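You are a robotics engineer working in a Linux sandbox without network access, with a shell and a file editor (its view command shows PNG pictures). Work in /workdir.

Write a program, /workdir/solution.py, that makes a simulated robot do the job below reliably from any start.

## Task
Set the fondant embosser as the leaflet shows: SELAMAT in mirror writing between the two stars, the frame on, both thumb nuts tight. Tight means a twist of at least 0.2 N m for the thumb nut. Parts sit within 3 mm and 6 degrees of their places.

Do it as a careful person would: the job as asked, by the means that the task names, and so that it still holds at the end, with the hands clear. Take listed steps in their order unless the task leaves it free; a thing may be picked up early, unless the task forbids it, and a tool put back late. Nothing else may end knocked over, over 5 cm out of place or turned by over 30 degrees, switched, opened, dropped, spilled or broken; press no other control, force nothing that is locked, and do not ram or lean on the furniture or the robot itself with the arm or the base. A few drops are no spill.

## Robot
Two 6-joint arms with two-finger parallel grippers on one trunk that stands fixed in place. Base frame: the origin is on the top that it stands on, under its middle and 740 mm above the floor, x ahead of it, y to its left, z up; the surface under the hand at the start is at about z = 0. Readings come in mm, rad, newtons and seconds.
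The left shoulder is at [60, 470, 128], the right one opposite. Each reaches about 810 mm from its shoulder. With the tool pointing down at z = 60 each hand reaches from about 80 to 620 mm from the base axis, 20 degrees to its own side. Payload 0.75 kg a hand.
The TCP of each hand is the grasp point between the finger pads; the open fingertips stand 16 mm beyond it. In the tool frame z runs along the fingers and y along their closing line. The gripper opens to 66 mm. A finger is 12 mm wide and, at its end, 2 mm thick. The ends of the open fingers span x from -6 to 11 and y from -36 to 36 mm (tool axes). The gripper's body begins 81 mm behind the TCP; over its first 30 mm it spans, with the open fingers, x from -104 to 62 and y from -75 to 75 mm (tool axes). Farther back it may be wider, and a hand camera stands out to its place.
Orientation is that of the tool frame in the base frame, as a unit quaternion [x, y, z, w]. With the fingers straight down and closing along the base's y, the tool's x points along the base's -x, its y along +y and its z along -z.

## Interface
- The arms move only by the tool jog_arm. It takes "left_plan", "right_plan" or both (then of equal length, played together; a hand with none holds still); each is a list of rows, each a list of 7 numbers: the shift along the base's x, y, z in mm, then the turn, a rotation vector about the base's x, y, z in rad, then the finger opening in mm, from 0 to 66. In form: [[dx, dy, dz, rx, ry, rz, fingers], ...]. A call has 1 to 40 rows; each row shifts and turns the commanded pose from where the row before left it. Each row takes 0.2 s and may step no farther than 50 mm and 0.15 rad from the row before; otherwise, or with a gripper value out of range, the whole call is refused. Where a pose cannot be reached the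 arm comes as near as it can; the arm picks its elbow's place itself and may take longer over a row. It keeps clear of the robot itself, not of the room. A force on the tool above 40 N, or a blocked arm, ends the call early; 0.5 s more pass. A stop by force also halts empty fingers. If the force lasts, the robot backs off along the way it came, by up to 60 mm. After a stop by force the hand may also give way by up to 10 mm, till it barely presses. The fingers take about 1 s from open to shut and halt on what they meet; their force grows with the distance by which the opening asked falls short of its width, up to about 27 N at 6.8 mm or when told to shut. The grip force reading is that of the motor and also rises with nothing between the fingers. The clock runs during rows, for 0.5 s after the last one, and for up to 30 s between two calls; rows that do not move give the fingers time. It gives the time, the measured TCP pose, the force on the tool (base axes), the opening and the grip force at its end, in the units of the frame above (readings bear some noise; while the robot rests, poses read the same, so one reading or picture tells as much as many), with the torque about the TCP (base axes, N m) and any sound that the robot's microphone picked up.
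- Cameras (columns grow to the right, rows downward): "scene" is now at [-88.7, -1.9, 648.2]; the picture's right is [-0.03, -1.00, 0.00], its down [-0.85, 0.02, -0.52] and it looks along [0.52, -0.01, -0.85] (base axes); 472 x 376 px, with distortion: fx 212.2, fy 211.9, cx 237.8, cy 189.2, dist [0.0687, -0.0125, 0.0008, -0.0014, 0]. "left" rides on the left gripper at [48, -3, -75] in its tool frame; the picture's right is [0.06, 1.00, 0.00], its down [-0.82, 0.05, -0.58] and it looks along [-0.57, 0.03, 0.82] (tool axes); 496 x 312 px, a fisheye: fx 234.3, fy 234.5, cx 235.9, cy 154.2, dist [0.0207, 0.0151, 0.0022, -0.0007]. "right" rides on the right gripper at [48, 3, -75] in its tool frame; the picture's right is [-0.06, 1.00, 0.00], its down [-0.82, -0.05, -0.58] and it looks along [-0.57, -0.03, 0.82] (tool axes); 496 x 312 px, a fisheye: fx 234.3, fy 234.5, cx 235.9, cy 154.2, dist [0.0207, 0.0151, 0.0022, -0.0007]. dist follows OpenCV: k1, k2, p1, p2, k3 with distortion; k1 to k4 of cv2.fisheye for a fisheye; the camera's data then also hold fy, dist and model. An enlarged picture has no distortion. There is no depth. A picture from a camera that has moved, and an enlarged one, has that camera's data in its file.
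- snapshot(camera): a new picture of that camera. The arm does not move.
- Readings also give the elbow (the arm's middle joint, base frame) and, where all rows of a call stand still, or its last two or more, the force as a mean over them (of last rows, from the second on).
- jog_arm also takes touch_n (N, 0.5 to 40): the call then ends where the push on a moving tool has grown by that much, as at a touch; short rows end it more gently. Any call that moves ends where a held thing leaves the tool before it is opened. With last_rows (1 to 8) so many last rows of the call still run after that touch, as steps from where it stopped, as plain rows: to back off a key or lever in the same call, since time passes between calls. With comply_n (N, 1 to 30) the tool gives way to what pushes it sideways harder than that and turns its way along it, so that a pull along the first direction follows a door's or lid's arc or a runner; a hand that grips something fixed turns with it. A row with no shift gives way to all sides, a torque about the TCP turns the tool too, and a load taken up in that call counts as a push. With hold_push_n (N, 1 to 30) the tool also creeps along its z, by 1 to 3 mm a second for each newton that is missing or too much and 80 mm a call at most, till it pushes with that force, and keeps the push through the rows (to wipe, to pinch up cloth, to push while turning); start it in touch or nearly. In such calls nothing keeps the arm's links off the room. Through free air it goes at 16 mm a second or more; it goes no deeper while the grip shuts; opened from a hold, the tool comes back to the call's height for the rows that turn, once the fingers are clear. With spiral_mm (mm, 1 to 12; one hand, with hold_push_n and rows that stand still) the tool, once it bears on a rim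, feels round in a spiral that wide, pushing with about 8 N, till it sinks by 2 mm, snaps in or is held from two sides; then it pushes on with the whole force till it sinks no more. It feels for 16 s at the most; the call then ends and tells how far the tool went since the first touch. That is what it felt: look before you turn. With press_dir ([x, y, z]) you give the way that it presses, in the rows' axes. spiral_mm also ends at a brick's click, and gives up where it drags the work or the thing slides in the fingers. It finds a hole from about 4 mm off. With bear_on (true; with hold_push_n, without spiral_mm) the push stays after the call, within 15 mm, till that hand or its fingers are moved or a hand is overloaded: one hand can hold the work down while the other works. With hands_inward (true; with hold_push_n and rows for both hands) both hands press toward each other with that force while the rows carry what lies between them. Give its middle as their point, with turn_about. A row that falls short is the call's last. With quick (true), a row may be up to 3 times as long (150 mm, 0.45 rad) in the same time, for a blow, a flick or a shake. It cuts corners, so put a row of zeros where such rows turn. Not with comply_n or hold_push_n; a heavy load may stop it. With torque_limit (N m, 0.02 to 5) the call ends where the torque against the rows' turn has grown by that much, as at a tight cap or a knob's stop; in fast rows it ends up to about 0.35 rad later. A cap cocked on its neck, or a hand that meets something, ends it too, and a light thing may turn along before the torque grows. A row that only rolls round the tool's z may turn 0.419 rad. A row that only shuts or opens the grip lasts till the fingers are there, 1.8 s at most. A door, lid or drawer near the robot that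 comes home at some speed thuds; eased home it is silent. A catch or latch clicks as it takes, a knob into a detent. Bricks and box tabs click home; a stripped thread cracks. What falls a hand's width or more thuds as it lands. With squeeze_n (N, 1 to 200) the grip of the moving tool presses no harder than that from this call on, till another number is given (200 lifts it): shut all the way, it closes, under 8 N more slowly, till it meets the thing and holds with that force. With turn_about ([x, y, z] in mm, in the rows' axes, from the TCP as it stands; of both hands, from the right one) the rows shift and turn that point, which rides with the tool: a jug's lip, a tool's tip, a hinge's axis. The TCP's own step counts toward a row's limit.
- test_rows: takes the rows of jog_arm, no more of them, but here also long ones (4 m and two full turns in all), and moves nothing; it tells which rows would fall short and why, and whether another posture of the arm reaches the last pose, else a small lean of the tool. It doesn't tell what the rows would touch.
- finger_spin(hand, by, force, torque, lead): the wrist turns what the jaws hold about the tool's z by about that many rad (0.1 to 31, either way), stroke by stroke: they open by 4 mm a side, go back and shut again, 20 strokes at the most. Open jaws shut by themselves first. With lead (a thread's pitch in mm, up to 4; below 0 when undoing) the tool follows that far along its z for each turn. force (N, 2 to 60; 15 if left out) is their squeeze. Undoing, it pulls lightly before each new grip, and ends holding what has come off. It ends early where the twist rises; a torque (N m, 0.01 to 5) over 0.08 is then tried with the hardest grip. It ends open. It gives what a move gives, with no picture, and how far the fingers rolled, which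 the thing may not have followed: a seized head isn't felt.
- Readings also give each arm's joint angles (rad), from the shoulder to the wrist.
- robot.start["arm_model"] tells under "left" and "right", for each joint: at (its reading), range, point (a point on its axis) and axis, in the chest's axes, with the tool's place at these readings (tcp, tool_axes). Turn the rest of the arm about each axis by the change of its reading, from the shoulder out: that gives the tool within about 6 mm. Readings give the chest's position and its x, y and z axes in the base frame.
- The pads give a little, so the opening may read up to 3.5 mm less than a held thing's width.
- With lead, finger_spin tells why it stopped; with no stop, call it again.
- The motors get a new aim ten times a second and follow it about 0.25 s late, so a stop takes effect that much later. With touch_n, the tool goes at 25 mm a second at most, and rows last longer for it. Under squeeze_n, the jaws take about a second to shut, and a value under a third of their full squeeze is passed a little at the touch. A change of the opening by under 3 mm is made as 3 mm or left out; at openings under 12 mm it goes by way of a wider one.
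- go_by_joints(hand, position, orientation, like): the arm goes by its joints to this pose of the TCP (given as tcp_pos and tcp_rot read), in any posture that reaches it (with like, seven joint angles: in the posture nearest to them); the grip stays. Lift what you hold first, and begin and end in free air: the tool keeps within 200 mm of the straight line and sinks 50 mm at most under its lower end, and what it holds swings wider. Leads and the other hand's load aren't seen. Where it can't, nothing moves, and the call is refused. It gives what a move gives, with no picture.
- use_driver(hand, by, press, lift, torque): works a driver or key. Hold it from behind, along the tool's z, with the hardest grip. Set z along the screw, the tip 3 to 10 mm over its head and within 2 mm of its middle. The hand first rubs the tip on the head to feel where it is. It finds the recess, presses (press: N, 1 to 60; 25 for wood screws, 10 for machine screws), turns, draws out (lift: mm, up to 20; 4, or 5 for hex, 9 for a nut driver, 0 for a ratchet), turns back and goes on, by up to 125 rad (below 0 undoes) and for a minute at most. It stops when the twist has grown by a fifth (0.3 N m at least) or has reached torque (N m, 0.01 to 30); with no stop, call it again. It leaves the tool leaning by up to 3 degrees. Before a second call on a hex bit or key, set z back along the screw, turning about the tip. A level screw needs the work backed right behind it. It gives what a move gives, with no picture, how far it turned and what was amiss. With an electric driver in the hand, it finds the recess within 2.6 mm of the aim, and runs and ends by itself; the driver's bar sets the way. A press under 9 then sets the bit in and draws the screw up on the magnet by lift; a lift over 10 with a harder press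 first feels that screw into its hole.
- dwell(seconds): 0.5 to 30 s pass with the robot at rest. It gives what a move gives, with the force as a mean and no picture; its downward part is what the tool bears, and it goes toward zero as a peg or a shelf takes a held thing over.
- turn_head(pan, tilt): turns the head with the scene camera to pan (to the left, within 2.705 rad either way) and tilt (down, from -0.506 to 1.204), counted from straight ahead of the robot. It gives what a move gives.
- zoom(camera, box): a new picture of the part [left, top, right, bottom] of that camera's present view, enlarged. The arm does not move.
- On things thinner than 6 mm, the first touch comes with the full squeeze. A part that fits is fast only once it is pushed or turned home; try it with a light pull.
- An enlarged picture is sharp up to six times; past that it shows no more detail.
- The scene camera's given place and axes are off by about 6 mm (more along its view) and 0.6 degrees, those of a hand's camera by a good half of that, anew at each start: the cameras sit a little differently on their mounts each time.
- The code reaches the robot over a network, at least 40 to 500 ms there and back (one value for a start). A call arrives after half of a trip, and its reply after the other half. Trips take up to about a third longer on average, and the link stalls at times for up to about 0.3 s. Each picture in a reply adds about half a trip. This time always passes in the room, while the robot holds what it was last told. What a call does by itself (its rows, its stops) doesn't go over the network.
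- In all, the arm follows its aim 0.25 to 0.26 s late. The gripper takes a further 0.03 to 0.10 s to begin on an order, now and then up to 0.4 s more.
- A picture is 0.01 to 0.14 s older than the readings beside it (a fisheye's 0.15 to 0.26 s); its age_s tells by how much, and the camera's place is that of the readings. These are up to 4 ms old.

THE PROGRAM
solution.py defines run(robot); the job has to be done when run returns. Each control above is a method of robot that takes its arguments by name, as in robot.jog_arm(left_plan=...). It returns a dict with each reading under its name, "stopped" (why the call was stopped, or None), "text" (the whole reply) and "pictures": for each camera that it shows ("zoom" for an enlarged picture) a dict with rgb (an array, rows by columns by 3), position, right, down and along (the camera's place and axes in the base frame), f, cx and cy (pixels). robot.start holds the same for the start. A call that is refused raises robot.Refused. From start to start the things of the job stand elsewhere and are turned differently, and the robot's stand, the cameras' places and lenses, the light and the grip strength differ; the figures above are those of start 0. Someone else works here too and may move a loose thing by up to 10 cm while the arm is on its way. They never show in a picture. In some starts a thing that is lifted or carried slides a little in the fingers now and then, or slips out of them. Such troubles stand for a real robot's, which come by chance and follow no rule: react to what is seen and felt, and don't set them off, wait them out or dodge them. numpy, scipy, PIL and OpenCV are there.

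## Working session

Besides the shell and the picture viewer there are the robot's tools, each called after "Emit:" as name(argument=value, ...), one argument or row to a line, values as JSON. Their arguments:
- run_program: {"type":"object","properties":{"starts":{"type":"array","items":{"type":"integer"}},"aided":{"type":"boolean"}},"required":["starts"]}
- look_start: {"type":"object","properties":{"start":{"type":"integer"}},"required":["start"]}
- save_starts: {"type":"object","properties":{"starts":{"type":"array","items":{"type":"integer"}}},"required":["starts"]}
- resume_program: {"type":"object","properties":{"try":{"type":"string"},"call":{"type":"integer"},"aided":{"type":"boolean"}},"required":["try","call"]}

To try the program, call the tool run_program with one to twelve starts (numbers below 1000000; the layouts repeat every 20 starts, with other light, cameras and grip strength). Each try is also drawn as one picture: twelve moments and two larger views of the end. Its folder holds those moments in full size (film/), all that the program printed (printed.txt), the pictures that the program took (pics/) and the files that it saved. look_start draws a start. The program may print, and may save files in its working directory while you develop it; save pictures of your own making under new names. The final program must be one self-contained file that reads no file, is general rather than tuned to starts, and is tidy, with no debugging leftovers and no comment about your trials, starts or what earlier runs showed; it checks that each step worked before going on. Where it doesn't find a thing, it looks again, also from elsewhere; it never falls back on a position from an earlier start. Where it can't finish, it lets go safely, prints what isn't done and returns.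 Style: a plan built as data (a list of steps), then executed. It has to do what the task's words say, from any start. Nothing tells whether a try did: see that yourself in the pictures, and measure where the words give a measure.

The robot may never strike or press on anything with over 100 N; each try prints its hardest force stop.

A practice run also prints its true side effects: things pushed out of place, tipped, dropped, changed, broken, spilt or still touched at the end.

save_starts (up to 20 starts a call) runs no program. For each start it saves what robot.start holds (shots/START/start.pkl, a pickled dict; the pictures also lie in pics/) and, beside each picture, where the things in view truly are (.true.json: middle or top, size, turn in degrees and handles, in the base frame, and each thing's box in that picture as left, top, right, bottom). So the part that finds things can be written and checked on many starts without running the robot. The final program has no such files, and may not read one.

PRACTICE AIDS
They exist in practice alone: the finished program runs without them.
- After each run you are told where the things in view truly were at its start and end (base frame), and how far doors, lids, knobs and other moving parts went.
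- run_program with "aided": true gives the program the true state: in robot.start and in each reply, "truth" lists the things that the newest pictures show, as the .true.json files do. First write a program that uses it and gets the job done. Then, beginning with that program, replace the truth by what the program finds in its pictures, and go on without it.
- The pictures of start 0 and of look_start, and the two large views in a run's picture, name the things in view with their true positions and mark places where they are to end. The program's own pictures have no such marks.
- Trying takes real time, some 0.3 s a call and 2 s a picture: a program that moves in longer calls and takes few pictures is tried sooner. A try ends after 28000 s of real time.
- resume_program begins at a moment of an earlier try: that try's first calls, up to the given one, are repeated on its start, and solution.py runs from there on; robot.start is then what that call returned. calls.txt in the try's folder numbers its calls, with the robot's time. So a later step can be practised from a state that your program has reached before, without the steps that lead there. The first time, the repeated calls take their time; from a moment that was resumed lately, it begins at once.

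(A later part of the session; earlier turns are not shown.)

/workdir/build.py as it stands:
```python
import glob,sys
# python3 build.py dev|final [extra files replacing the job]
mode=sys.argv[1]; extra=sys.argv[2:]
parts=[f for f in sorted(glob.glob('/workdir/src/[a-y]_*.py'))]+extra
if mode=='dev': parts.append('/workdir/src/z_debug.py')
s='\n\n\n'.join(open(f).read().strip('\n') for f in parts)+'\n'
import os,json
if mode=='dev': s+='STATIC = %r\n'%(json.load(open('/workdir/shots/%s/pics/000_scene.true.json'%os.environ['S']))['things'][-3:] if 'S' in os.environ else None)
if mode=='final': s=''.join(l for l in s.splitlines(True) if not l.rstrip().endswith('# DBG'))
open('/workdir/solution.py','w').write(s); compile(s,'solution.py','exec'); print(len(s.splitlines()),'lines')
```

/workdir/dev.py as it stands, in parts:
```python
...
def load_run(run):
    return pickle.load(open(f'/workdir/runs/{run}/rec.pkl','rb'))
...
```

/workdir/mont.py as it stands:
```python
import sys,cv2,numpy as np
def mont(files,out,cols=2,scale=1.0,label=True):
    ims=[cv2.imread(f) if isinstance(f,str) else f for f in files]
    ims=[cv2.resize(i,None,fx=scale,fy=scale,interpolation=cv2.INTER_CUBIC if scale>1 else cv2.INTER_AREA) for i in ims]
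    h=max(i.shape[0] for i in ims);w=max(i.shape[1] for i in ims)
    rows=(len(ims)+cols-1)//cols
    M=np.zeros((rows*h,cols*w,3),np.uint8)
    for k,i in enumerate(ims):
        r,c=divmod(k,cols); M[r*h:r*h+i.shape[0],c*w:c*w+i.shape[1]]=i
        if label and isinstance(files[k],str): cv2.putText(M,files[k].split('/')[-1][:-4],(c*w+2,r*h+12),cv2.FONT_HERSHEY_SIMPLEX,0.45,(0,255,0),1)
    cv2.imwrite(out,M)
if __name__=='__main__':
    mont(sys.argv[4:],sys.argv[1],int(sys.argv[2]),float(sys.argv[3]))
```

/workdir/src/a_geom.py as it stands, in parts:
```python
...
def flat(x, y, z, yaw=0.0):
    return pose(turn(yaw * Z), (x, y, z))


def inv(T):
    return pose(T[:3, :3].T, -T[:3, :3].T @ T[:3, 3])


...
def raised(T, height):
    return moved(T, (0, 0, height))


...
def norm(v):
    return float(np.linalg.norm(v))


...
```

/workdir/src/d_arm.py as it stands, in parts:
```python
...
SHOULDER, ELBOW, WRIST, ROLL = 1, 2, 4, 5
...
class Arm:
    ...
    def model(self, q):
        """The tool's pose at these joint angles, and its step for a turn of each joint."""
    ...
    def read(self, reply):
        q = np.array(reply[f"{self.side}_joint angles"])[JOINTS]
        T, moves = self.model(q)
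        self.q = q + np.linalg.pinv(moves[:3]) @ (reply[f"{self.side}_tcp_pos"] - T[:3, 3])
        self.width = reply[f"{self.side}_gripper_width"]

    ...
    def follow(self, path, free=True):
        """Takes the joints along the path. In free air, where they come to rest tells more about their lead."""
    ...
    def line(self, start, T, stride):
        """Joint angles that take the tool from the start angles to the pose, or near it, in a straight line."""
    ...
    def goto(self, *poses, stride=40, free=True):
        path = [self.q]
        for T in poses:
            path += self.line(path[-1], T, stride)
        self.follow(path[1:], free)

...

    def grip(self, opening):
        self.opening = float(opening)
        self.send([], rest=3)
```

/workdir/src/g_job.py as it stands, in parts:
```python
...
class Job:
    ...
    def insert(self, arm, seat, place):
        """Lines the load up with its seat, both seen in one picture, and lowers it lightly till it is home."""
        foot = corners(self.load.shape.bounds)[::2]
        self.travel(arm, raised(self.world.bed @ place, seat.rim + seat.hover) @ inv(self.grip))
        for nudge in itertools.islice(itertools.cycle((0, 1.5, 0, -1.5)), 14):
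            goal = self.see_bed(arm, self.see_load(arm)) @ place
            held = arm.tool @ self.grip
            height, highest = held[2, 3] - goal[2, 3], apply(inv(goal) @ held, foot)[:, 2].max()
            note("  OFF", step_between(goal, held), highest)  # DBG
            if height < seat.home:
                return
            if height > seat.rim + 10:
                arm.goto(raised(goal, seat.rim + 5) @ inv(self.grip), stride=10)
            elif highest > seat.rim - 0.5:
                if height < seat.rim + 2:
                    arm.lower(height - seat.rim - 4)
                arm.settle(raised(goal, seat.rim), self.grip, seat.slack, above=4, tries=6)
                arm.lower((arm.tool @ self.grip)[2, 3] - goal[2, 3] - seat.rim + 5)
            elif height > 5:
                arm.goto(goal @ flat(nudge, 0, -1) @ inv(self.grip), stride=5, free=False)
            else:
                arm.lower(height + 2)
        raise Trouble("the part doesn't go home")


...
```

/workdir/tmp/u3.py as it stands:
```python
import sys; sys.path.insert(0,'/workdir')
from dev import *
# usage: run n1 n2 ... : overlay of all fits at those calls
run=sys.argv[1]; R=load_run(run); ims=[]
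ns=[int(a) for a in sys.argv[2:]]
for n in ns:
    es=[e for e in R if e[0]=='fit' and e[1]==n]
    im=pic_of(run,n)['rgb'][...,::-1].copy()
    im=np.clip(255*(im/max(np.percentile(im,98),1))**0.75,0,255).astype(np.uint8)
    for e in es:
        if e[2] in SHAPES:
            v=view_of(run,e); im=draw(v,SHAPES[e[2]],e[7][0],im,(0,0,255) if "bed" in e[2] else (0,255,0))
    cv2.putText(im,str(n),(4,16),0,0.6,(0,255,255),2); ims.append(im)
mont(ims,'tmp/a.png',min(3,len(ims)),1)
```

View /workdir/tmp/a.png

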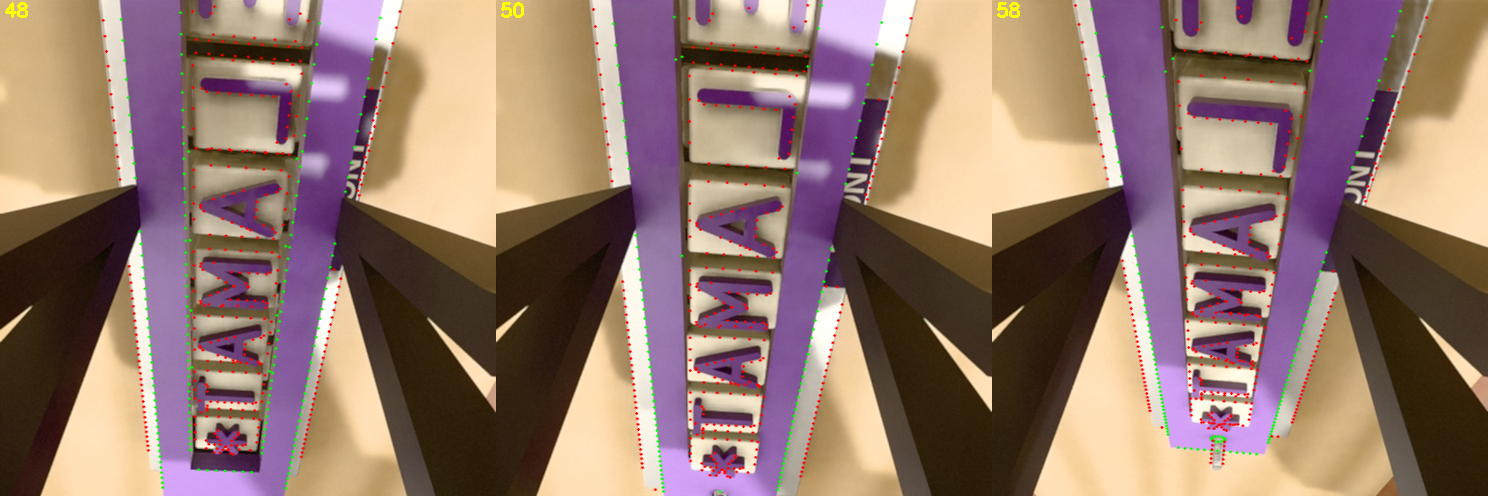

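```bash
cd /workdir; python3 - <<'E'
p='src/d_arm.py'; s=open(p).read()
s=s.replace("""    def grip(self, opening):""","""    def wiggle_to(self, T, radius=1.4):
        \"\"\"Goes slowly to the pose in small circles, so that the load doesn't stay caught on an edge.\"\"\"
        path = np.array(self.line(self.q, T, 0.6))
        levers = np.linalg.norm(self.model(self.q)[1][:2, [0, WRIST]], axis=0)
        angles = np.arange(len(path) - 3)[:, None] - (0, np.pi / 2)
        path[:-3, [0, WRIST]] += radius * np.sin(angles) / levers
        self.follow(path, free=False)

    def grip(self, opening):""")
open(p,'w').write(s)
p='src/g_job.py'; s=open(p).read()
s=s.replace("for nudge in itertools.islice(itertools.cycle((0, 1.5, 0, -1.5)), 14):","for _ in range(14):")
s=s.replace("""            elif height > 5:
                arm.goto(goal @ flat(nudge, 0, -1) @ inv(self.grip), stride=5, free=False)
""","""            elif highest > max(14, height + 4):
                arm.goto(raised(goal, 19) @ inv(self.grip), stride=5, free=False)
            elif height > 12:
                arm.wiggle_to(raised(goal, 8) @ inv(self.grip))
            elif height > 5:
                arm.goto(raised(goal, -1) @ inv(self.grip), stride=5, free=False)
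""")
open(p,'w').write(s)
E
S=2 python3 build.py dev
```

```text
1289 lines
```

Emit:
resume_program(
  try="015_start2",
  call=251,
  aided=true,
)

```text
start 2: the program crashed; ended at 812 s after 107 calls; force stops 0; side effects: none; picture: runs/020_start2/film.png
truly, at the start (base frame, mm): star tile middle [207.0, 235.0, 26.0], turned -110.0 degrees; letter t tile middle [203.0, -130.0, 26.0], turned -67.0 degrees; letter a tile middle [345.0, 225.0, 26.0], turned -87.0 degrees; letter m tile middle [345.0, -195.0, 26.0], turned -93.0 degrees; letter a tile middle [177.0, 8.0, 26.0], turned -79.0 degrees; letter l tile middle [213.0, -279.0, 26.0], turned 128.0 degrees; letter e tile middle [401.0, 367.0, 26.0], turned 108.0 degrees; letter s tile middle [281.0, 374.0, 26.0], turned -116.0 degrees; star tile middle [449.0, -349.0, 26.0], turned 142.0 degrees; clamp frame middle [425.0, 15.0, 28.0], turned -90.0 degrees; thumb nut middle [425.0, -195.0, 24.0], turned 180.0 degrees; thumb nut middle [428.0, -240.0, 24.0], turned 3.0 degrees; embosser bed middle [305.0, 15.0, 34.0], turned -90.0 degrees; embosser work board middle [325.0, 15.0, 12.0], turned -90.0 degrees; fondant embosser leaflet middle [605.0, 60.0, 133.0], turned -87.0 degrees
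truly, at the end (base frame, mm): star tile middle [304.0, 112.0, 38.0], turned -90.0 degrees; letter t tile middle [305.0, 88.0, 38.0], turned -90.0 degrees; letter a tile middle [305.0, 14.0, 38.0], turned -91.0 degrees; letter m tile middle [304.0, 39.0, 38.0], turned -90.0 degrees; letter a tile middle [305.0, 63.0, 38.0], turned -90.0 degrees; letter l tile middle [305.0, -10.0, 38.0], turned -89.0 degrees; letter e tile middle [305.0, -34.0, 38.0], turned -90.0 degrees; letter s tile middle [305.0, -59.0, 38.0], turned -90.0 degrees; star tile middle [304.0, -84.0, 38.0], turned -90.0 degrees; clamp frame middle [304.0, 14.0, 35.0], turned -90.0 degrees; thumb nut middle [305.0, 153.0, 54.0], turned 85.0 degrees; thumb nut middle [428.0, -240.0, 24.0], turned 3.0 degrees
seat the left thumb nut: the bed is not where it was
calls 107 pictures 34 cpu 15
Traceback (most recent call last):
  File "solution.py", line 1286, in run
    _run(SPY[0])
    ~~~~^^^^^^^^
  File "solution.py", line 1243, in run
    job.do(steps[0])
    ~~~~~~^^^^^^^^^^
  File "solution.py", line 1018, in do
    getattr(self, step[0])(step[1])
    ~~~~~~~~~~~~~~~~~~~~~~^^^^^^^^^
  File "solution.py", line 1077, in tighten
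    nut, arm = self.world.at_seat(seat), self.out[0]
                                         ~~~~~~~~^^^
IndexError: list index out of range
```

```bash
cd /workdir; sed -n '19,140p' runs/020_start2/notes.txt | grep -v "^  bed" | cut -c1-600
```

```text
CALL 28 snapshot {'camera': 'scene'} taken
STEP seat the frame 28 589.9
leg frame left True [425.  15.  24.] tilt 0.0 [305.  15.  31.] lean 6.0 52
  see frame 30 0.75 [ 0.93  0.04  1.43 -0.14  0.54 -0.11]
  see frame 32 0.7 [ 0.17  0.3  -0.22 -0.04 -0.33  0.04]
  settle 0 0.74 [-0.9   0.29 -2.48 -0.25 -0.23 -0.09]
  settle 1 0.3 [ 0.34  0.04  0.23  0.11 -0.13  0.13]
  width 51.1
  see frame 38 0.8 [-0.06  0.86  0.08 -0.11 -0.09  0.05]
  OFF [-2.5   1.2  35.7  -0.19  0.32  0.15] 36.37
  see frame 40 0.79 [-0.23 -0.08 -0.24  0.06 -0.14  0.02]
  OFF [-0.41  0.41 28.34  0.27  0.15  0.  ] 29.15
  settle 5 1.68 [-0.19 -0.11 -3.34 -0.31 -0.15 -0.03]
  see frame 48 0.79 [-0.05  0.09  0.22 -0.75  0.52  0.03]
  OFF [ 1.65 -1.36 24.57 -0.63 -0.    0.25] 26.26
  settle 5 1.11 [-0.04  0.22 -1.15  0.04  0.31 -0.08]
  see frame 57 0.79 [ 0.17  0.13  0.06 -0.08  0.07 -0.03]
  OFF [-0.45  0.45 17.26  0.72  0.18  0.11] 19.29
  see frame 59 0.83 [-0.09  0.   -0.33  0.06 -0.01 -0.13]
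  OFF [-0.34  0.92  4.23  0.18  0.13  0.15] 4.78
  see frame 61 0.83 [-0.06  0.    0.22 -0.65  0.31  0.06]
  OFF [-0.36  0.44  0.69 -0.32  0.36  0.16] 1.71
  see frame 63 0.84 [-0.12 -0.   -0.28 -0.11  0.13 -0.01]
  SEATED [-0.46  0.42  0.44 -0.43  0.48  0.16]
STEP seat the left thumb nut 63 652.0
leg nut right False [ 425. -195.   14.] tilt 0.0 [220.   0.  14.] lean 0.0 27
  see nut 67 0.76 [ 0.09  1.03  2.22  0.3  -0.09 -0.13]
  see nut 69 0.75 [-0.   -0.05 -0.11  0.23 -0.02 -0.08]
  settle 1 0.57 [ 0.19  0.61 -0.28  0.21 -0.09  0.14]
  settle 1 0.79 [ 0.67  0.81  0.26  0.25 -0.15  0.12]
  width 25.8
  see nut 76 0.77 [ 0.7   0.44 -0.61  0.09 -0.66 -0.03]
  settle 0 0.43 [-0.37  0.1  -3.5   0.08  0.21  0.03]
  see nut 81 0.76 [-0.85 -0.39  2.   -0.01  0.04 -0.49]
STEP seat the left thumb nut 81 690.7
leg nut left True [219.17  -0.63  16.  ] tilt 0.04 [305.  153.4  55. ] lean 0.0 27
  see nut 84 0.67 [-0.    1.88 -0.12  0.07 -0.44  0.03]
  see nut 86 0.71 [ 0.26  0.07 -0.45 -0.06 -0.09  0.  ]
  settle 1 0.8 [ 0.95  0.18  1.26 -0.25 -0.15  0.04]
  settle 1 0.32 [ 0.39 -0.23  0.67 -0.22 -0.06  0.05]
  width 25.8
  see nut 93 0.76 [ 1.13  0.23 -1.73  0.1  -0.33  0.01]
  OFF [ 0.69  0.31 30.01  0.45 -0.06 -0.17] 30.13
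  see nut 95 0.77 [ 0.12  0.11  0.1   0.13 -0.09  0.01]
  OFF [-0.7   0.48 20.72 -0.03 -0.15 -0.31] 20.77
  settle 4 0.5 [-0.45  0.27 -2.63  0.18  0.28 -0.65]
  see nut 101 0.77 [ 0.31  0.02 -0.17  0.03 -0.27  0.01]
  OFF [ 0.29  0.54 10.72  0.42  0.01  0.71] 10.82
CALL 102 finger_spin {'hand': 'left', 'by': 12, 'force': 15, 'torque': 0.35, 'lead': 1.0} 
  spin time: 798.5
left_tcp_pos: [305.2, 159.1, 56.3]
left_tcp_rot: [0.969, -0.246, -0.019, 0.0]
left_contact_force: [1.1, 7.3, 8.7]
left_mean force: [1.43, 4.49, 6.48]
left_wrist_torque: [-0.28, 0.12, -0.05]
left_gripper_width: 64.3
left_finger_force: 0.1
left_joint angles: [0.892, 0.276, 0.0, 1.798, 0.024, 1.098, -2.759]
left_elbow: [146.8, 361.9, 400.1]
right_tcp_pos: [295.7, -390.4, 299.8]
right_tcp_rot: [0.0, 1.0, 0.016, -0.016]
right_contact_force: [1.1, 0.2, -3.1]
right_mean force: [0.68, 0.59, -2.48]
right_wrist_torque: [0.07, -0.13, 0.01]
right_gripper_width: 65.8
right_finger_force: 0.0
right_joint angles: [0.293, -0.325, 0.0, 1.667, 0.042, 1.82, 0.302]
right_elbow: [22.0, -481.0, 431.0]
chest position: [-0.0, 0.1, 127.9]
chest axes: [[1.0, 0.0, 0.0001], [0.0, 1.0, 0.0], [-0.0001, 0.0, 1.0]]
head pan, tilt: [-0.058, 1.159]
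fingers rolled: 7.837
strokes: 4 [306.75 158.43  56.73] 64.3 [   0.89    0.28    1.8     1.38   62.9  -158.08]
  see nut 103 0.68 [ 0.12 -0.92 -4.94  0.18  0.44  0.03]
TROUBLE the bed is not where it was
STEP free_hands both hands 103 798.5
STEP survey the parts 106 811.3
CALL 107 snapshot {'camera': 'scene'} taken
STEP tighten the left thumb nut 107 811.3
```

```bash
cd /workdir; grep -n "bed 10[13]" runs/020_start2/notes.txt; python3 - <<'E'
import sys; sys.path.insert(0,'/workdir')
from dev import *
R=load_run('020_start2')
for e in R:
    if e[0]=='call' and 99<=e[1]<=102:
        r=e[4]; print(e[1],e[2],r.get('time'),r.get('left_tcp_pos'),r.get('left_joint angles'))
        if e[1]==102: print({k:v for k,v in r.items() if not k.startswith(('left','right','chest','truth','text'))}); print(r['text'][850:]); print([t for t in r['truth'] if 'nut' in t['name']])
E
python3 tmp/u3.py 020_start2 95 101 103
```

```text
75:  bed 101 0.71 [-0.36 -0.27 -0.52  0.36  0.09 -0.2 ]
103:  bed 103 0.6 [ 0.56  1.39 -0.04 -0.04  0.14 -0.08]
99 jog_arm 725.7 [302.8, 153.8, 81.7] [0.902, 0.225, 0.0, 1.778, 0.031, 1.131, 0.913]
100 jog_arm 727.8 [302.8, 154.5, 74.2] [0.899, 0.243, 0.0, 1.782, 0.035, 1.126, 0.909]
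101 zoom None None None
102 finger_spin 798.5 [305.2, 159.1, 56.3] [0.892, 0.276, 0.0, 1.798, 0.024, 1.098, -2.759]
{'stopped': None, 'time': 798.5, 'head pan, tilt': [-0.058, 1.159], 'fingers rolled': 7.837, 'strokes': 4}
ed: 7.837
strokes: 4
[{'name': 'thumb nut', 'centre': [305.0, 153.0, 54.0], 'size': [27.0, 27.0, 20.0], 'yaw': 85.0, 'tilt': 0, 'foot_top_z': [44.0, 64.0]}, {'name': 'thumb nut', 'centre': [428.0, -240.0, 24.0], 'size': [27.0, 27.0, 20.0], 'yaw': 3.0, 'tilt': 0, 'foot_top_z': [14.0, 34.0]}]
```

View /workdir/tmp/a.png

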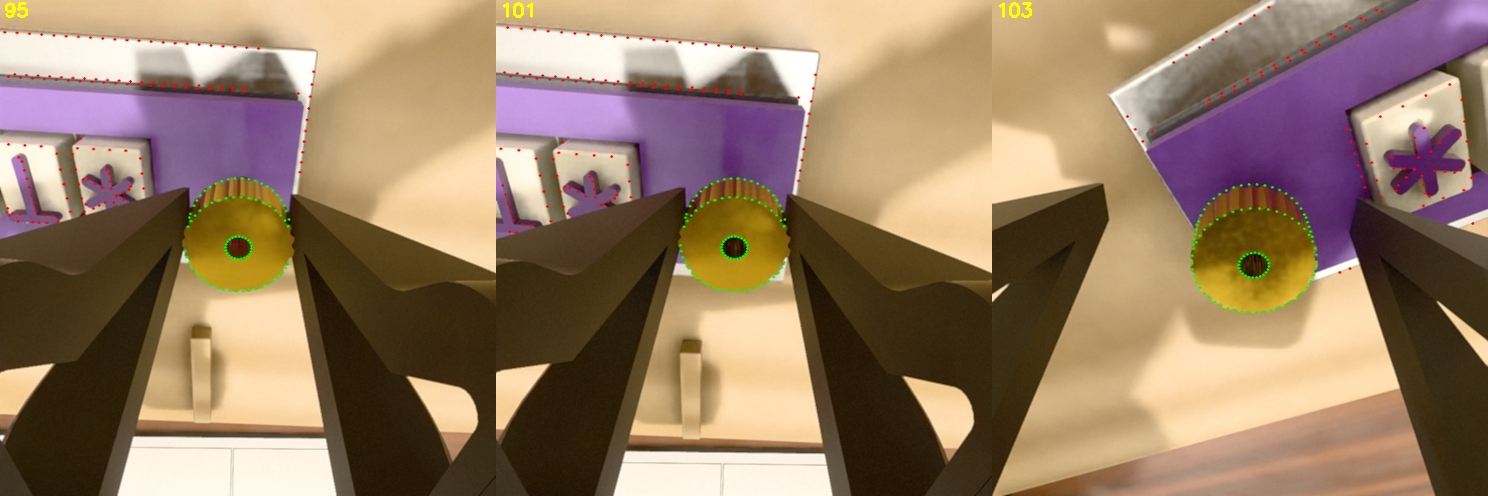

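```bash
cd /workdir; tail -9 runs/020_start2/calls.txt; python3 - <<'E'
import pickle
s=pickle.load(open('/workdir/shots/2/start.pkl','rb')); print(s['arm_model']['left']['range'], s['arm_model']['left']['axis'])
E
cat > solution.py <<'E'
import numpy as np
from scipy.spatial.transform import Rotation
def run(robot):
    def show(tag,r):
        t=[x for x in r.get('truth',[]) if 'nut' in x['name'] and x['centre'][1]>0]; f=[x for x in r.get('truth',[]) if 'frame' in x['name']]
        print(tag,r['time'],r['left_tcp_pos'],r['left_joint angles'][6],'F',r['left_contact_force'],'T',r['left_wrist_torque'][2],'w',r['left_gripper_width'],t and (t[0]['centre'],t[0]['yaw']),f and (f[0]['centre'][:2],f[0]['yaw']),r['stopped'])
        return r
    def rows(n,w,roll=0,**k):
        z=Rotation.from_quat(last[0]['left_tcp_rot']).as_matrix()[:,2]
        r=robot.jog_arm(left_plan=[[0,0,0,*(roll*z).tolist(),w]]*n,**k); last[0]=r; return r
    last=[robot.jog_arm(left_plan=[[0,0,0,0,0,0,0]])]
    show('start',last[0])
    show('open',rows(3,39))
    for k in range(6):
        q=last[0]['left_joint angles'][6]
        n=int((2.7-q)/0.4); 
        if n: show('back',rows(n,39,-0.4))
        show('shut',rows(2,0))
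        show('turn',rows(13,0,0.4,torque_limit=0.35))
        show('open',rows(2,39))
E
```

```text
350 725.7 s jog_arm
351 727.8 s jog_arm
352 728.0 s zoom
353 798.5 s finger_spin
354 798.7 s zoom
355 800.6 s jog_arm
356 809.4 s jog_arm
357 811.3 s jog_arm
358 811.6 s snapshot
[[-3.05433, 3.05433], [-1.81514, 1.22173], [0.0, 0.0], [0.03491, 3.10669], [-3.05433, 3.05433], [-1.8326, 2.19911], [-3.05433, 3.05433]] [[0.0, 0.0, -1.0], [0.7532, 0.6578, 0.0], [0.0, 0.0, 0.0], [0.7532, 0.6578, 0.0], [-0.6373, 0.7297, -0.2479], [0.753, 0.658, 0.0008], [0.0073, -0.0095, 0.9999]]
```

Emit:
resume_program(
  try="020_start2",
  call=352,
  aided=true,
)

```text
start 2: the program ran to its end; ended at 789 s after 26 calls; force stops 0; side effects: none; picture: runs/021_start2/film.png
truly, at the start (base frame, mm): star tile middle [207.0, 235.0, 26.0], turned -110.0 degrees; letter t tile middle [203.0, -130.0, 26.0], turned -67.0 degrees; letter a tile middle [345.0, 225.0, 26.0], turned -87.0 degrees; letter m tile middle [345.0, -195.0, 26.0], turned -93.0 degrees; letter a tile middle [177.0, 8.0, 26.0], turned -79.0 degrees; letter l tile middle [213.0, -279.0, 26.0], turned 128.0 degrees; letter e tile middle [401.0, 367.0, 26.0], turned 108.0 degrees; letter s tile middle [281.0, 374.0, 26.0], turned -116.0 degrees; star tile middle [449.0, -349.0, 26.0], turned 142.0 degrees; clamp frame middle [425.0, 15.0, 28.0], turned -90.0 degrees; thumb nut middle [425.0, -195.0, 24.0], turned 180.0 degrees; thumb nut middle [428.0, -240.0, 24.0], turned 3.0 degrees; embosser bed middle [305.0, 15.0, 34.0], turned -90.0 degrees; embosser work board middle [325.0, 15.0, 12.0], turned -90.0 degrees; fondant embosser leaflet middle [605.0, 60.0, 133.0], turned -87.0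 degrees
truly, at the end (base frame, mm): star tile middle [300.0, 117.0, 38.0], turned -89.0 degrees; letter t tile middle [301.0, 92.0, 38.0], turned -89.0 degrees; letter a tile middle [302.0, 18.0, 38.0], turned -90.0 degrees; letter m tile middle [302.0, 43.0, 38.0], turned -89.0 degrees; letter a tile middle [302.0, 67.0, 38.0], turned -89.0 degrees; letter l tile middle [302.0, -6.0, 38.0], turned -89.0 degrees; letter e tile middle [303.0, -31.0, 38.0], turned -89.0 degrees; letter s tile middle [304.0, -56.0, 38.0], turned -89.0 degrees; star tile middle [303.0, -80.0, 38.0], turned -89.0 degrees; clamp frame middle [302.0, 19.0, 35.0], turned -89.0 degrees; thumb nut middle [300.0, 156.0, 50.0], turned -162.0 degrees; thumb nut middle [428.0, -240.0, 24.0], turned 3.0 degrees; embosser bed middle [302.0, 18.0, 34.0], turned -89.0 degrees; embosser work board middle [325.0, 15.0, 12.0], turned -90.0 degrees; fondant embosser leaflet middle [605.0, 60.0, 133.0], turned -87.0 degrees
-101.0) ([302.0, 17.0], -89.0) None
shut 743.7 [299.4, 155.0, 62.3] 2.503 F [2.9, -4.3, -0.8] T 0.06 w 25.1 ([300.0, 154.0, 54.0], -101.0) ([302.0, 17.0], -89.0) None
turn 747.0 [298.3, 155.3, 63.3] -2.649 F [-0.1, -3.3, 2.6] T 0.01 w 25.2 ([299.0, 155.0, 53.0], -39.0) ([301.0, 18.0], -89.0) None
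open 748.4 [300.4, 155.6, 63.1] -2.66 F [1.7, -4.0, -0.5] T 0.02 w 39.1 ([299.0, 155.0, 53.0], -40.0) ([301.0, 18.0], -89.0) None
back 751.7 [300.5, 155.3, 61.8] 2.491 F [4.1, -5.4, -0.4] T -0.02 w 39.1 ([299.0, 155.0, 53.0], -40.0) ([301.0, 18.0], -89.0) None
shut 753.0 [298.5, 154.7, 61.2] 2.506 F [2.0, -5.0, 1.0] T -0.02 w 25.2 ([299.0, 155.0, 53.0], -40.0) ([301.0, 18.0], -89.0) None
turn 756.3 [299.5, 154.9, 62.7] -2.649 F [3.4, -5.5, -0.2] T 0.05 w 25.2 ([299.0, 156.0, 52.0], 20.0) ([301.0, 18.0], -89.0) None
open 758.1 [300.1, 154.2, 62.3] -2.658 F [1.5, -1.4, 0.1] T 0.02 w 39.1 ([299.0, 156.0, 52.0], 20.0) ([301.0, 18.0], -89.0) None
back 761.4 [301.4, 155.2, 61.8] 2.496 F [4.2, -4.3, 0.0] T 0.01 w 39.1 ([299.0, 156.0, 52.0], 20.0) ([301.0, 18.0], -89.0) None
shut 763.0 [298.6, 154.3, 60.7] 2.508 F [2.1, -5.4, 0.2] T 0.01 w 25.2 ([299.0, 156.0, 52.0], 20.0) ([301.0, 18.0], -89.0) None
turn 766.3 [301.7, 154.6, 62.4] -2.651 F [4.0, -6.2, 1.9] T 0.0 w 25.3 ([300.0, 156.0, 51.0], 80.0) ([302.0, 19.0], -89.0) None
open 768.0 [302.0, 154.0, 62.5] -2.663 F [1.2, -1.7, 0.9] T -0.02 w 39.3 ([300.0, 156.0, 51.0], 79.0) ([302.0, 19.0], -89.0) None
back 771.3 [302.3, 155.5, 63.3] 2.498 F [3.0, -4.1, -0.5] T -0.01 w 39.3 ([300.0, 156.0, 51.0], 79.0) ([302.0, 19.0], -89.0) None
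shut 772.7 [299.6, 154.6, 63.0] 2.508 F [0.8, -4.7, -0.2] T 0.03 w 25.5 ([300.0, 156.0, 51.0], 79.0) ([302.0, 19.0], -89.0) None
turn 776.0 [301.5, 154.0, 65.1] -2.649 F [2.4, -5.6, 2.3] T 0.0 w 25.6 ([299.0, 156.0, 51.0], 139.0) ([301.0, 19.0], -89.0) None
open 778.2 [301.9, 153.4, 64.9] -2.662 F [1.6, -2.7, 1.2] T 0.0 w 38.7 ([299.0, 156.0, 51.0], 139.0) ([301.0, 19.0], -89.0) None
back 781.6 [301.8, 154.7, 62.7] 2.51 F [3.9, -4.6, -0.7] T -0.02 w 38.7 ([299.0, 156.0, 51.0], 139.0) ([301.0, 19.0], -89.0) None
shut 782.9 [299.1, 154.0, 62.1] 2.517 F [2.8, -3.7, 0.1] T 0.03 w 25.6 ([299.0, 156.0, 51.0], 139.0) ([301.0, 19.0], -89.0) None
turn 786.4 [303.6, 153.5, 64.4] -2.651 F [6.6, -9.4, 2.1] T 0.04 w 25.8 ([300.0, 156.0, 50.0], -162.0) ([302.0, 19.0], -89.0) None
open 788.5 [303.7, 153.4, 64.3] -2.662 F [1.2, -0.6, 0.1] T 0.03 w 38.9 ([300.0, 156.0, 50.0], -162.0) ([302.0, 19.0], -89.0) None
```

```bash
cd /workdir; head -8 runs/021_start2/printed.txt
```

```text
start 729.1 [302.9, 154.6, 74.0] 0.909 F [-1.3, 0.2, 2.6] T -0.03 w 25.8 ([305.0, 153.0, 60.0], -179.0) ([304.0, 16.0], -90.0) None
open 730.6 [302.0, 155.4, 72.4] 0.909 F [-2.5, 3.7, 0.1] T -0.01 w 38.9 ([305.0, 153.0, 55.0], -179.0) ([304.0, 16.0], -90.0) None
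back 732.1 [301.2, 156.5, 71.3] 2.506 F [-3.6, 4.6, -0.3] T 0.04 w 38.9 ([305.0, 153.0, 55.0], -179.0) ([304.0, 16.0], -90.0) None
shut 733.5 [303.5, 157.6, 71.7] 2.515 F [-0.8, 3.4, 0.1] T 0.01 w 25.8 ([304.0, 153.0, 55.0], -177.0) ([304.0, 16.0], -90.0) None
turn 736.8 [298.0, 154.8, 70.4] -2.648 F [-4.2, 2.8, 6.6] T 0.03 w 25.3 ([300.0, 154.0, 54.0], -102.0) ([302.0, 17.0], -89.0) None
open 739.0 [298.1, 154.6, 70.4] -2.667 F [-0.7, 0.7, -0.6] T 0.03 w 39.1 ([300.0, 154.0, 54.0], -101.0) ([302.0, 17.0], -89.0) None
back 742.4 [301.5, 155.2, 63.1] 2.492 F [3.1, -4.3, -0.9] T -0.03 w 39.1 ([300.0, 154.0, 54.0], -101.0) ([302.0, 17.0], -89.0) None
shut 743.7 [299.4, 155.0, 62.3] 2.503 F [2.9, -4.3, -0.8] T 0.06 w 25.1 ([300.0, 154.0, 54.0], -101.0) ([302.0, 17.0], -89.0) None
```

```bash
cd /workdir; tail -2 runs/021_start2/calls.txt
cat > solution.py <<'E'
import numpy as np
from scipy.spatial.transform import Rotation
def run(robot):
    def show(tag,r):
        t=[x for x in r.get('truth',[]) if 'nut' in x['name'] and x['centre'][1]>0]; f=[x for x in r.get('truth',[]) if 'frame' in x['name']]
        print(tag,r['left_joint angles'][6],'T',r['left_wrist_torque'][2],'w',r['left_gripper_width'],t and (t[0]['centre'],t[0]['yaw']),f and (f[0]['centre'][:2],f[0]['yaw']),r['stopped'] or '',r.get('sound',''))
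        return r
    def rows(n,w,roll=0,**k):
        z=Rotation.from_quat(last[0]['left_tcp_rot']).as_matrix()[:,2]
        r=robot.jog_arm(left_plan=[[0,0,0,*(roll*z).tolist(),w]]*n,**k); last[0]=r; return r
    last=[robot.jog_arm(left_plan=[[0,0,0,0,0,0,39]])]
    for k in range(2):
        q=last[0]['left_joint angles'][6]
        n=int((2.7-q)/0.4); 
        if n: show('back',rows(n,39,-0.4))
        show('shut',rows(2,0))
        for j in range(13):
            r=show('turn',rows(10,0,0.04,torque_limit=0.3))
            if r['stopped']:
                print(r['text'][:300])
                for j in range(12): show('more',rows(2,0,0.02))
                show('open',rows(2,39))
                return
        show('open',rows(2,39))
E
```

```text
377 786.4 s jog_arm
378 788.5 s jog_arm
```

Emit:
resume_program(
  try="021_start2",
  call=378,
  aided=true,
)

```text
start 2: the program ran to its end; ended at 838 s after 27 calls; force stops 0; side effects: none; picture: runs/022_start2/film.png
truly, at the start (base frame, mm): star tile middle [207.0, 235.0, 26.0], turned -110.0 degrees; letter t tile middle [203.0, -130.0, 26.0], turned -67.0 degrees; letter a tile middle [345.0, 225.0, 26.0], turned -87.0 degrees; letter m tile middle [345.0, -195.0, 26.0], turned -93.0 degrees; letter a tile middle [177.0, 8.0, 26.0], turned -79.0 degrees; letter l tile middle [213.0, -279.0, 26.0], turned 128.0 degrees; letter e tile middle [401.0, 367.0, 26.0], turned 108.0 degrees; letter s tile middle [281.0, 374.0, 26.0], turned -116.0 degrees; star tile middle [449.0, -349.0, 26.0], turned 142.0 degrees; clamp frame middle [425.0, 15.0, 28.0], turned -90.0 degrees; thumb nut middle [425.0, -195.0, 24.0], turned 180.0 degrees; thumb nut middle [428.0, -240.0,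 24.0], turned 3.0 degrees; embosser bed middle [305.0, 15.0, 34.0], turned -90.0 degrees; embosser work board middle [325.0, 15.0, 12.0], turned -90.0 degrees; fondant embosser leaflet middle [605.0, 60.0, 133.0], turned -87.0 degrees
truly, at the end (base frame, mm): star tile middle [293.0, 119.0, 38.0], turned -88.0 degrees; letter t tile middle [295.0, 94.0, 38.0], turned -87.0 degrees; letter a tile middle [298.0, 20.0, 38.0], turned -88.0 degrees; letter m tile middle [297.0, 45.0, 38.0], turned -87.0 degrees; letter a tile middle [296.0, 69.0, 38.0], turned -87.0 degrees; letter l tile middle [299.0, -4.0, 38.0], turned -87.0 degrees; letter e tile middle [300.0, -29.0, 38.0], turned -88.0 degrees; letter s tile middle [302.0, -53.0, 38.0], turned -87.0 degrees; star tile middle [302.0, -78.0, 38.0], turned -87.0 degrees; clamp frame middle [298.0, 21.0, 35.0], turned -87.0 degrees; thumb nut middle [291.0, 159.0, 49.0], turned -45.0 degrees; thumb nut middle [428.0, -240.0, 24.0], turned 3.0 degrees; embosser bed middle [298.0, 21.0, 34.0], turned -87.0 degrees; embosser work board middle [325.0, 15.0, 12.0], turned -90.0 degrees; fondant embosser leaflet middle [605.0, 60.0, 133.0], turned -87.0 degrees
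back 2.515 T -0.04 w 38.9 ([300.0, 156.0, 50.0], -162.0) ([302.0, 19.0], -89.0)  
shut 2.525 T -0.09 w 25.6 ([300.0, 156.0, 50.0], -162.0) ([302.0, 19.0], -89.0)  
turn 2.135 T 0.05 w 26.1 ([300.0, 156.0, 50.0], 175.0) ([302.0, 19.0], -89.0)  
turn 1.728 T 0.04 w 26.4 ([300.0, 156.0, 50.0], 151.0) ([302.0, 19.0], -89.0)  
turn 1.316 T 0.1 w 26.2 ([300.0, 156.0, 50.0], 127.0) ([302.0, 19.0], -89.0)  
turn 0.911 T 0.04 w 25.9 ([300.0, 156.0, 50.0], 104.0) ([302.0, 19.0], -89.0)  
turn 0.511 T 0.02 w 25.3 ([300.0, 156.0, 49.0], 82.0) ([302.0, 19.0], -89.0)  
turn 0.106 T 0.04 w 25.1 ([300.0, 156.0, 49.0], 61.0) ([302.0, 19.0], -89.0)  
turn -0.295 T 0.06 w 25.3 ([300.0, 156.0, 49.0], 39.0) ([302.0, 19.0], -89.0)  
turn -0.696 T 0.02 w 25.6 ([300.0, 156.0, 49.0], 16.0) ([302.0, 19.0], -89.0)  
turn -1.1 T 0.06 w 25.8 ([300.0, 156.0, 49.0], -7.0) ([302.0, 19.0], -89.0)  
turn -1.508 T 0.09 w 4.6 ([291.0, 158.0, 49.0], -37.0) ([298.0, 21.0], -88.0)  
turn -1.517 T -0.06 w 0.0 ([291.0, 159.0, 49.0], -41.0) ([298.0, 21.0], -87.0) stopped in row 1 (left hand): the held thing left the tool; the commanded pose is now the measured one 
time: 823.0
left_tcp_pos: [303.7, 152.5, 75.2]
left_tcp_rot: [0.92, 0.371, -0.072, -0.102]
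left_contact_force: [-0.1, -1.3, 2.8]
left_wrist_torque: [0.1, 0.09, -0.06]
left_gripper_width: 0.0
left_finger_force: 26.5
left_joint angles: [0.88, 0.393, 0.0, 1.567, 0.073, 1.422, -1.517]
left_elbow: [168.1
more -1.553 T -0.02 w 0.0 ([291.0, 159.0, 49.0], -41.0) ([298.0, 21.0], -87.0)  
more -1.592 T 0.03 w 0.0 ([291.0, 159.0, 49.0], -41.0) ([298.0, 21.0], -87.0)  
more -1.634 T -0.01 w 0.0 ([291.0, 159.0, 49.0], -41.0) ([298.0, 21.0], -87.0)  
more -1.674 T -0.01 w 0.0 ([291.0, 159.0, 49.0], -41.0) ([298.0, 21.0], -87.0)  
more -1.717 T 0.0 w 0.0 ([291.0, 159.0, 49.0], -41.0) ([298.0, 21.0], -87.0)  
more -1.756 T -0.03 w 0.0 ([291.0, 159.0, 49.0], -42.0) ([298.0, 21.0], -87.0)  
more -1.796 T 0.02 w 0.0 ([291.0, 159.0, 49.0], -42.0) ([298.0, 21.0], -87.0)  
more -1.834 T 0.01 w 0.0 ([291.0, 159.0, 49.0], -42.0) ([298.0, 21.0], -87.0)  
more -1.876 T 0.0 w 0.0 ([291.0, 159.0, 49.0], -42.0) ([298.0, 21.0], -87.0)  
more -1.911 T -0.03 w 0.0 ([291.0, 159.0, 49.0], -42.0) ([298.0, 21.0], -87.0)  
more -1.953 T 0.03 w 0.0 ([291.0, 159.0, 49.0], -41.0) ([298.0, 21.0], -87.0)  
more -1.998 T -0.02 w 0.0 ([291.0, 159.0, 49.0], -41.0) ([298.0, 21.0], -87.0)  
open -2.0 T -0.01 w 39.0 ([291.0, 159.0, 49.0], -45.0) ([298.0, 21.0], -87.0)
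```

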